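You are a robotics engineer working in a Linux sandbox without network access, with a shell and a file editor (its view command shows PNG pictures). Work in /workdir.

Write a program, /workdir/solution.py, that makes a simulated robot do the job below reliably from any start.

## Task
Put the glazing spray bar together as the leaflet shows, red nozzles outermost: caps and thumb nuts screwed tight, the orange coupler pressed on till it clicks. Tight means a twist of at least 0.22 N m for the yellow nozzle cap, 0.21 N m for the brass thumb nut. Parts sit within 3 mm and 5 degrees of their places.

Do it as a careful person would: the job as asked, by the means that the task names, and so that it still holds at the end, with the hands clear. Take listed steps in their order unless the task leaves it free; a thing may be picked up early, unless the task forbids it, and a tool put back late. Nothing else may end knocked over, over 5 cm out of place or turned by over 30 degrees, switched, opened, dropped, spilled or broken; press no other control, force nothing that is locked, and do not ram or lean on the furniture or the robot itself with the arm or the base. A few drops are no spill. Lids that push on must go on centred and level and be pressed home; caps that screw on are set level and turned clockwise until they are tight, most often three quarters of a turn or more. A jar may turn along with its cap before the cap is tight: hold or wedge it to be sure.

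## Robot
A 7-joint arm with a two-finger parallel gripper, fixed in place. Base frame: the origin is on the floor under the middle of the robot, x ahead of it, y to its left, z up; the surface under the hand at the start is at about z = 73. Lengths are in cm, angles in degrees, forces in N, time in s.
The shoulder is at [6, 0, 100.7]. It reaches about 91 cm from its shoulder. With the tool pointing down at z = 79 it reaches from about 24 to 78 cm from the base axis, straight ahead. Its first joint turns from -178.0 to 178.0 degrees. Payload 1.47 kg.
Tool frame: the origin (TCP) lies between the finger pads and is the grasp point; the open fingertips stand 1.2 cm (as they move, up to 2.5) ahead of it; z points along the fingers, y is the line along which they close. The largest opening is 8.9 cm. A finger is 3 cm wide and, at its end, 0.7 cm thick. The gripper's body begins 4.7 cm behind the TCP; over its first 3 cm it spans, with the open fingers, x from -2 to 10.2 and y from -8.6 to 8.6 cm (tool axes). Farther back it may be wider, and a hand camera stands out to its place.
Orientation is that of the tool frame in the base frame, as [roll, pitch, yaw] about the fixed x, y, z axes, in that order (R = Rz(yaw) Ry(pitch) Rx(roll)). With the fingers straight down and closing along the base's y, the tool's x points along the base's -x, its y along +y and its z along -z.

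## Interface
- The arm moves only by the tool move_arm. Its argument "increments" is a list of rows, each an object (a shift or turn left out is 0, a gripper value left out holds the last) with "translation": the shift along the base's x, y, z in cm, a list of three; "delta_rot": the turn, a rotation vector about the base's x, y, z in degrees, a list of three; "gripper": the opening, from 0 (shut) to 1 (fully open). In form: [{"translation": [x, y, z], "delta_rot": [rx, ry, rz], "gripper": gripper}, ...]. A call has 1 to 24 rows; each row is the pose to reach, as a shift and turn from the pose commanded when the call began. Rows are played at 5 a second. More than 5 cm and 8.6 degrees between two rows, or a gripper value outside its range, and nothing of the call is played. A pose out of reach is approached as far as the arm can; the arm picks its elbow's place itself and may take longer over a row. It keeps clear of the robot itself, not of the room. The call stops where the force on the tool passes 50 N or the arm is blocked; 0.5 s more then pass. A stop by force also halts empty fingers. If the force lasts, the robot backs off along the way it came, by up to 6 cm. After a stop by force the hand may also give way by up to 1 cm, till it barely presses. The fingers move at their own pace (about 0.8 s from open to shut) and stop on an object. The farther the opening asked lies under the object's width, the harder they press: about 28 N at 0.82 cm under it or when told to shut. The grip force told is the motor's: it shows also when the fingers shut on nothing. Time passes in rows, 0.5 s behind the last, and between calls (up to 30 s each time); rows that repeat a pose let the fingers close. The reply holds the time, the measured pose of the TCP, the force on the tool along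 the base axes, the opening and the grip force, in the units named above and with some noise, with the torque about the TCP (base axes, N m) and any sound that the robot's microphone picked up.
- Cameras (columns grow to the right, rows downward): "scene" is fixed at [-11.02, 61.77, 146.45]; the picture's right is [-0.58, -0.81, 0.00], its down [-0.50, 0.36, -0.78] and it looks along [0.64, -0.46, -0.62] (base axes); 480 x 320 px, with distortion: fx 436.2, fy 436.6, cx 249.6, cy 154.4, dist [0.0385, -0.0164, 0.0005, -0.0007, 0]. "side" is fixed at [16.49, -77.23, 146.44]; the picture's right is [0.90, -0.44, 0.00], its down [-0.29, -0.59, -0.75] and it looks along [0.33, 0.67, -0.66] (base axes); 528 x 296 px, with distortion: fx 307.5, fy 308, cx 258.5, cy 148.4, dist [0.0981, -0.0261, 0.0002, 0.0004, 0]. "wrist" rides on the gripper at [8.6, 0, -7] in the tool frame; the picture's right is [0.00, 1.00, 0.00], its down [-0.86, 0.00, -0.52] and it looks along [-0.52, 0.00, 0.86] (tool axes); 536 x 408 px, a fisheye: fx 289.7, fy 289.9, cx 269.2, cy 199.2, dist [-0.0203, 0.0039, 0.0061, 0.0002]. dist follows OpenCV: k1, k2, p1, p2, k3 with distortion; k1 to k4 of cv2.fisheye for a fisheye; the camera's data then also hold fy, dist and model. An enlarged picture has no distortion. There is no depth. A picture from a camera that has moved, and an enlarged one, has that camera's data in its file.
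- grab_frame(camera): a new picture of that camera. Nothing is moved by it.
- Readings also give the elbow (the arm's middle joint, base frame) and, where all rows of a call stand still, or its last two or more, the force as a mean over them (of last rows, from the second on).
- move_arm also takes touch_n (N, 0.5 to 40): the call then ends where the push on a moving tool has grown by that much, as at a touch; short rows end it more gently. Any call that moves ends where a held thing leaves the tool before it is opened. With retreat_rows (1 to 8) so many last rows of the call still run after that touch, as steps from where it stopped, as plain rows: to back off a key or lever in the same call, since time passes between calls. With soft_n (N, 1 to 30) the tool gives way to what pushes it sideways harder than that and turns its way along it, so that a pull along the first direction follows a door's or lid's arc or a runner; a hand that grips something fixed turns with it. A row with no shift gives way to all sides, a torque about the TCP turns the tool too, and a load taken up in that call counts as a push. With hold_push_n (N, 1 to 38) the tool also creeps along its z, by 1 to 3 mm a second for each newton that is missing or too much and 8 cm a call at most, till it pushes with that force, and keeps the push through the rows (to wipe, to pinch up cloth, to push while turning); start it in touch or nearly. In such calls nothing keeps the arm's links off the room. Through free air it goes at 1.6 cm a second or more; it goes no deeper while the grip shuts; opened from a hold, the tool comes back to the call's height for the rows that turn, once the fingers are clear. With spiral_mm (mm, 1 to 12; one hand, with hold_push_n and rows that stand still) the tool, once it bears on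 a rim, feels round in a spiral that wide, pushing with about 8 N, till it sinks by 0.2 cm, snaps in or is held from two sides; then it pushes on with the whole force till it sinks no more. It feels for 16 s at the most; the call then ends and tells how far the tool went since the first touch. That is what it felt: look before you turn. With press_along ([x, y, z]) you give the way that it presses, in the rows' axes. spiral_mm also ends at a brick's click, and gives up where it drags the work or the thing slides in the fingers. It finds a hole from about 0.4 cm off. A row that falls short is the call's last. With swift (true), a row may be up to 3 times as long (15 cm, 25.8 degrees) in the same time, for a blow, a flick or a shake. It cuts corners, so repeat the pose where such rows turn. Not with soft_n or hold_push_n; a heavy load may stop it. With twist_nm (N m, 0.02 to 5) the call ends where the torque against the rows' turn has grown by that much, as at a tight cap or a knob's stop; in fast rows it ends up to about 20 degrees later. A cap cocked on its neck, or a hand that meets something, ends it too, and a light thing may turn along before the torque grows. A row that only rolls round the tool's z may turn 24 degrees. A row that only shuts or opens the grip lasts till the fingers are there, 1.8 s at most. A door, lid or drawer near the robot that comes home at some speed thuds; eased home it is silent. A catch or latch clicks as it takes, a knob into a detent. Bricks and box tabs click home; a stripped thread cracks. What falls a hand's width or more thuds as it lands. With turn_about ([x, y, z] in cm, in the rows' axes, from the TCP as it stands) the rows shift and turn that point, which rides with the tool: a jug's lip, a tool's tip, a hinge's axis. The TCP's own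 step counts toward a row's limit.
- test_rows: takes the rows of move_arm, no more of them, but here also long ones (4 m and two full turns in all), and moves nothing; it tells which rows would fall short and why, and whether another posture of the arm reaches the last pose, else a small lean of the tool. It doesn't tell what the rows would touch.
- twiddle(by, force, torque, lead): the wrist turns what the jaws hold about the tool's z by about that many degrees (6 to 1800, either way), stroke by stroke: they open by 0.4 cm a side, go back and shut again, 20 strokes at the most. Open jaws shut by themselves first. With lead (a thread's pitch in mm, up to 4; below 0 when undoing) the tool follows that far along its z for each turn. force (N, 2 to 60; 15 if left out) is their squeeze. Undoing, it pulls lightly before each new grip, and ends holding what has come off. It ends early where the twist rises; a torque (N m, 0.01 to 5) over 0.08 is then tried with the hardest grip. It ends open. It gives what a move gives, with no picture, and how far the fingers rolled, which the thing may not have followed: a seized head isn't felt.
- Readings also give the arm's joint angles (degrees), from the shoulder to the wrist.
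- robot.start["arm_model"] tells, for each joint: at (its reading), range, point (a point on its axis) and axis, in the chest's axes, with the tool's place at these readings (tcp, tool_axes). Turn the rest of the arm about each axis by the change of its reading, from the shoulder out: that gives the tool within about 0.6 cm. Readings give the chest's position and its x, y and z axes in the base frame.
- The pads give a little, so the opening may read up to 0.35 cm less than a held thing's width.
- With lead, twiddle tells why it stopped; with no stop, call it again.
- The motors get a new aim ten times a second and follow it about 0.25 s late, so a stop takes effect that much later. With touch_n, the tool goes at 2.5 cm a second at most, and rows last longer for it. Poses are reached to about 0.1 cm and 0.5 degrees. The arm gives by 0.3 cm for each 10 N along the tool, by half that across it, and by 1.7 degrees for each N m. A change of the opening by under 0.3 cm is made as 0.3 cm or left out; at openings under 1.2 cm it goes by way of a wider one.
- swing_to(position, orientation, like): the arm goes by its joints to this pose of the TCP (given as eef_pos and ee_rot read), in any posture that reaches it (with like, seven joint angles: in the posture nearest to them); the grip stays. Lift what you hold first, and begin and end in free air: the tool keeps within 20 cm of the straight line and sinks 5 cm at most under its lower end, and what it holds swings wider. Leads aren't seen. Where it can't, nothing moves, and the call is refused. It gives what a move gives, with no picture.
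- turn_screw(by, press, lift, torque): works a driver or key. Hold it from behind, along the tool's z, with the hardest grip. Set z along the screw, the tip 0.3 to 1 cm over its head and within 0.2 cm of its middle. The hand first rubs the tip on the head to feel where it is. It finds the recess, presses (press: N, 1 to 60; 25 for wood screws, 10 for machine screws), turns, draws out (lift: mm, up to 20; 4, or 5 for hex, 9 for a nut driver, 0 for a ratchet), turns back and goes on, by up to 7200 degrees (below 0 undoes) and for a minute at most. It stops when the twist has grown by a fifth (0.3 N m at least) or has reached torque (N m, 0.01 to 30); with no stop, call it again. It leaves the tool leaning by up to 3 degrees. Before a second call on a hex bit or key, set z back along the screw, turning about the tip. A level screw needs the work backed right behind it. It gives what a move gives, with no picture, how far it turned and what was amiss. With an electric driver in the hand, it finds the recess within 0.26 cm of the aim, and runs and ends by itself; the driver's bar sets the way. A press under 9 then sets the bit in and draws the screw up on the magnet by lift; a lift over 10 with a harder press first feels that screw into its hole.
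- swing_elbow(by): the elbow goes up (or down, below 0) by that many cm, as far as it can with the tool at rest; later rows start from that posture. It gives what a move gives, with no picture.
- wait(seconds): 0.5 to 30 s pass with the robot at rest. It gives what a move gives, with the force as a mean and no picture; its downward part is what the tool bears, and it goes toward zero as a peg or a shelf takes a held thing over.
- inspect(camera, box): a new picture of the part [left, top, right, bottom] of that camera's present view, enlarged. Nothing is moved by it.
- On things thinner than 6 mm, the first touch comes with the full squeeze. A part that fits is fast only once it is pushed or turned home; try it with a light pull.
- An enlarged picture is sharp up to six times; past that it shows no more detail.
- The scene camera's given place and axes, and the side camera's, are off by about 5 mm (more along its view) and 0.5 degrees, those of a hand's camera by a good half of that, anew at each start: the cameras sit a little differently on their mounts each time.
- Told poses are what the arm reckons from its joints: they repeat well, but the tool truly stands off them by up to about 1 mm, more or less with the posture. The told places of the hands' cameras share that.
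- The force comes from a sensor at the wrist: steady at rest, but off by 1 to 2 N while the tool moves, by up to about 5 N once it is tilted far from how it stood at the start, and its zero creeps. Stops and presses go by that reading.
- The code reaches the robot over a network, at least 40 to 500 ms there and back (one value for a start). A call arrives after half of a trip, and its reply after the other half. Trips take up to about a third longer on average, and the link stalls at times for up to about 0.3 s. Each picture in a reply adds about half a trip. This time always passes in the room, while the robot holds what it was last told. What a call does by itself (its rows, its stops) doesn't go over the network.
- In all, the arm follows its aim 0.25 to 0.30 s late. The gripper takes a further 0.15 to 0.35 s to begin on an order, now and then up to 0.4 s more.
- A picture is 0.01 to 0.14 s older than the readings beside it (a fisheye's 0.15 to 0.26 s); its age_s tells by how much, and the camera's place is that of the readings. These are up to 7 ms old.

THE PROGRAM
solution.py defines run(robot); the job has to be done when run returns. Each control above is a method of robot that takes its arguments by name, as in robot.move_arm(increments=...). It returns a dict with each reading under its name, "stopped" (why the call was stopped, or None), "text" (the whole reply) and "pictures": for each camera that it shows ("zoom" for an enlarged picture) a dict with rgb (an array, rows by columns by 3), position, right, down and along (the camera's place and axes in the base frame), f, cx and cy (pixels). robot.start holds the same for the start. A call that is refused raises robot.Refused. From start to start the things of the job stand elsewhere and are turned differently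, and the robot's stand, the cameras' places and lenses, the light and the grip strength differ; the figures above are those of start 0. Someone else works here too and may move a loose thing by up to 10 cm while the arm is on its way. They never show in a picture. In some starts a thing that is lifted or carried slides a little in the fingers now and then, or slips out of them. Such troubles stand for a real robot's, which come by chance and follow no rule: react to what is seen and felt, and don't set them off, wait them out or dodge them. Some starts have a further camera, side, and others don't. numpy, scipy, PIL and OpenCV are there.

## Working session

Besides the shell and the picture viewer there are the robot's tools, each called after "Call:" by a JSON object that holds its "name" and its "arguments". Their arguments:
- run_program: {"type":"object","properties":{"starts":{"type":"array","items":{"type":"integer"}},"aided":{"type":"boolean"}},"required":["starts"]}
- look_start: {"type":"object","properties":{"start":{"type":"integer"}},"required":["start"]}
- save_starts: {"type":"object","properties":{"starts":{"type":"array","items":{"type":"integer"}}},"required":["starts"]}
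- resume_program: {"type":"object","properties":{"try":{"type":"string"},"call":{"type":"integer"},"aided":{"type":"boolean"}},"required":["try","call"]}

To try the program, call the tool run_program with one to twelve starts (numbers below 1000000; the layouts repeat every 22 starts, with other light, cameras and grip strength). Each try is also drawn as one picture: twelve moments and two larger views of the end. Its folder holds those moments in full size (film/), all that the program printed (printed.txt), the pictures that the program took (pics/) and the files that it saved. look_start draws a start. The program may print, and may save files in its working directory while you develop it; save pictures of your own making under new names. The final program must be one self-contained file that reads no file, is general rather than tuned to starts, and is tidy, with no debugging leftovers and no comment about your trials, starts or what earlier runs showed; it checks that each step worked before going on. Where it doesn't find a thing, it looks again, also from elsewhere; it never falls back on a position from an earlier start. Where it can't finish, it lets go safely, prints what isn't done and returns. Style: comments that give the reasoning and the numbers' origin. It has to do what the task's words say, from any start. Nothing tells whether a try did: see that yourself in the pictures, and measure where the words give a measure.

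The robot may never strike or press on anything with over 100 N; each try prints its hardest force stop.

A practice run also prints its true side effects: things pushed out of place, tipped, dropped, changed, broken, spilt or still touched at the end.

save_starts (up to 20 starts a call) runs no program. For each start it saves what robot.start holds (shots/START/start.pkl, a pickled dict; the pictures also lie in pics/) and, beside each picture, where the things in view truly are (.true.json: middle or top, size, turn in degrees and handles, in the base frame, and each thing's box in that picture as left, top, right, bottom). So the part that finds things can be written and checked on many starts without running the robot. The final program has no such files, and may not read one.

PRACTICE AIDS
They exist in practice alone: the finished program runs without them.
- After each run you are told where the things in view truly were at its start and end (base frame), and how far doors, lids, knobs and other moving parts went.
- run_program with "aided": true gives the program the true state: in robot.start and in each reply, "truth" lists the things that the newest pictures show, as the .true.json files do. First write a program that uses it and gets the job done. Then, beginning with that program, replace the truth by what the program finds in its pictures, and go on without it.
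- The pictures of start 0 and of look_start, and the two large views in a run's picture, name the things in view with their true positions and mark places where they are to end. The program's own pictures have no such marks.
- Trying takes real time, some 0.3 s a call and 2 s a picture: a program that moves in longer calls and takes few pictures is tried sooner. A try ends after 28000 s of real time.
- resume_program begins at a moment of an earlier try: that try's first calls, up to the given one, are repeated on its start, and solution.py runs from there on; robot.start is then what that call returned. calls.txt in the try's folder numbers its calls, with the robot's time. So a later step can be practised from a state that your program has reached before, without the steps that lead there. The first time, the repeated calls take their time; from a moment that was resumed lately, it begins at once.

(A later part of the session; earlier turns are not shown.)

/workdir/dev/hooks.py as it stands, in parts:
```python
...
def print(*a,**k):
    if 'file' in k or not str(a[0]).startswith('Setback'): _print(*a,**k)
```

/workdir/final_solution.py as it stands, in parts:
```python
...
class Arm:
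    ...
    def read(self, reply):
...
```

Call:
{"name": "resume_program", "arguments": {"try": "027_start13", "call": 887}}

```text
start 13: the program ran to its end; ended at 1885 s after 85 calls; force stops 0; side effects: none; picture: runs/029_start13/film.png
truly, at the start (base frame, cm): steel spray bar middle [38.5, 5.1, 76.8], turned 118.0 degrees; blue strainer middle [30.8, 47.9, 74.3], turned 127.0 degrees; red nozzle middle [36.0, 55.8, 74.0], turned 55.0 degrees; blue strainer middle [40.8, 29.6, 74.3], turned 130.0 degrees; green nozzle middle [63.4, 29.0, 74.2], turned 20.0 degrees; blue strainer middle [45.6, 51.7, 74.3], turned -147.0 degrees; green nozzle middle [41.4, 35.6, 74.2], turned -145.0 degrees; blue strainer middle [57.1, 5.2, 74.3], turned -159.0 degrees; red nozzle middle [61.7, 37.3, 74.0], turned -40.0 degrees; white filter middle [64.4, -32.5, 74.7], turned -172.0 degrees; filter cover middle [52.9, -23.1, 74.7], turned 97.0 degrees; yellow nozzle cap middle [38.0, 47.3, 74.4], turned -63.0 degrees; yellow nozzle cap middle [34.8, 28.7, 74.4], turned -28.0 degrees; yellow nozzle cap middle [27.9, 29.6, 74.4], turned 158.0 degrees; yellow nozzle cap middle [61.1, 21.5, 74.4], turned 109.0 degrees; brass thumb nut middle [39.7, -22.8, 73.9], turned -24.0 degrees
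truly, at the end (base frame, cm): steel spray bar middle [38.5, 5.1, 76.8], turned 118.0 degrees; red nozzle middle [45.1, -7.1, 81.3], turned -20.0 degrees; green nozzle middle [38.9, 4.4, 81.5], turned 0.0 degrees; green nozzle middle [42.0, -1.4, 81.5], turned 167.0 degrees; red nozzle middle [35.9, 10.1, 81.3], turned -55.0 degrees; filter cover middle [31.8, 17.6, 80.9], turned 118.0 degrees; yellow nozzle cap middle [45.0, -7.1, 80.2], turned -66.0 degrees; yellow nozzle cap middle [42.0, -1.3, 80.2], turned -8.0 degrees; yellow nozzle cap middle [38.9, 4.4, 80.2], turned 174.0 degrees; yellow nozzle cap middle [35.8, 10.1, 80.2], turned 116.0 degrees; brass thumb nut middle [26.4, 14.7, 80.5], turned 93.0 degrees; brass thumb nut middle [37.1, 20.5, 80.5], turned 104.0 degrees; orange hose coupler middle [31.8, 17.6, 83.3], turned -15.0 degrees; white nozzle rack middle [51.0, 38.0, 74.2], turned -90.0 degrees
yellow cap w 3.4 clockwise [0.15, 0.22, 0.38] rolled 2.0
yellow cap w 3.55 clockwise [0.37] rolled 0.3
yellow cap w 3.55 clockwise [0.27] rolled 0.4
yellow cap w 3.4 clockwise [0.29] rolled 0.4
brass nut w 2.92 clockwise [0.19, 0.17, 0.15, 0.14, 0.08, -0.02, 0.07, 0.05, 0.27] rolled 8.6
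brass nut w 2.92 clockwise [0.38] rolled 0.4
coupler pull [-2.8, -6.2, -9.3] w 1.2
```

```bash
cd /workdir && cp final_solution.py solution.py && for s in 12 13 14 15 16 17 18 19 20 21; do cmp solution.py runs/027_start$s/solution.py || echo DIFF $s; done; python3 -c "
import ast; ast.parse(open('solution.py').read()); print('parses')"; grep -c -E "Spy|say\(|pickle|open\(" solution.py; tail -9 solution.py; grep -H . runs/027_start*/printed.txt
```

```text
parses
0

def run(robot):
    job = Job(robot)
    try:
        job.work()
    finally:
        job.withdraw()
        undone = [seat.kind.name for seat in job.room.seats if not seat.done]
        print("Not done: " + ", ".join(undone) + "." if undone else "The spray bar is put together.")
runs/027_start12/printed.txt:The spray bar is put together.
runs/027_start13/printed.txt:Setback: the brass nut slipped out of the fingers.
runs/027_start13/printed.txt:Setback: the orange coupler slipped out of the fingers.
runs/027_start13/printed.txt:The spray bar is put together.
runs/027_start14/printed.txt:The spray bar is put together.
runs/027_start15/printed.txt:The spray bar is put together.
runs/027_start16/printed.txt:Setback: the brass nut slipped out of the fingers.
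runs/027_start16/printed.txt:The spray bar is put together.
runs/027_start17/printed.txt:The spray bar is put together.
runs/027_start18/printed.txt:Setback: the fingers missed the blue strainer.
runs/027_start18/printed.txt:The spray bar is put together.
runs/027_start19/printed.txt:The spray bar is put together.
runs/027_start20/printed.txt:The spray bar is put together.
runs/027_start21/printed.txt:The spray bar is put together.
```

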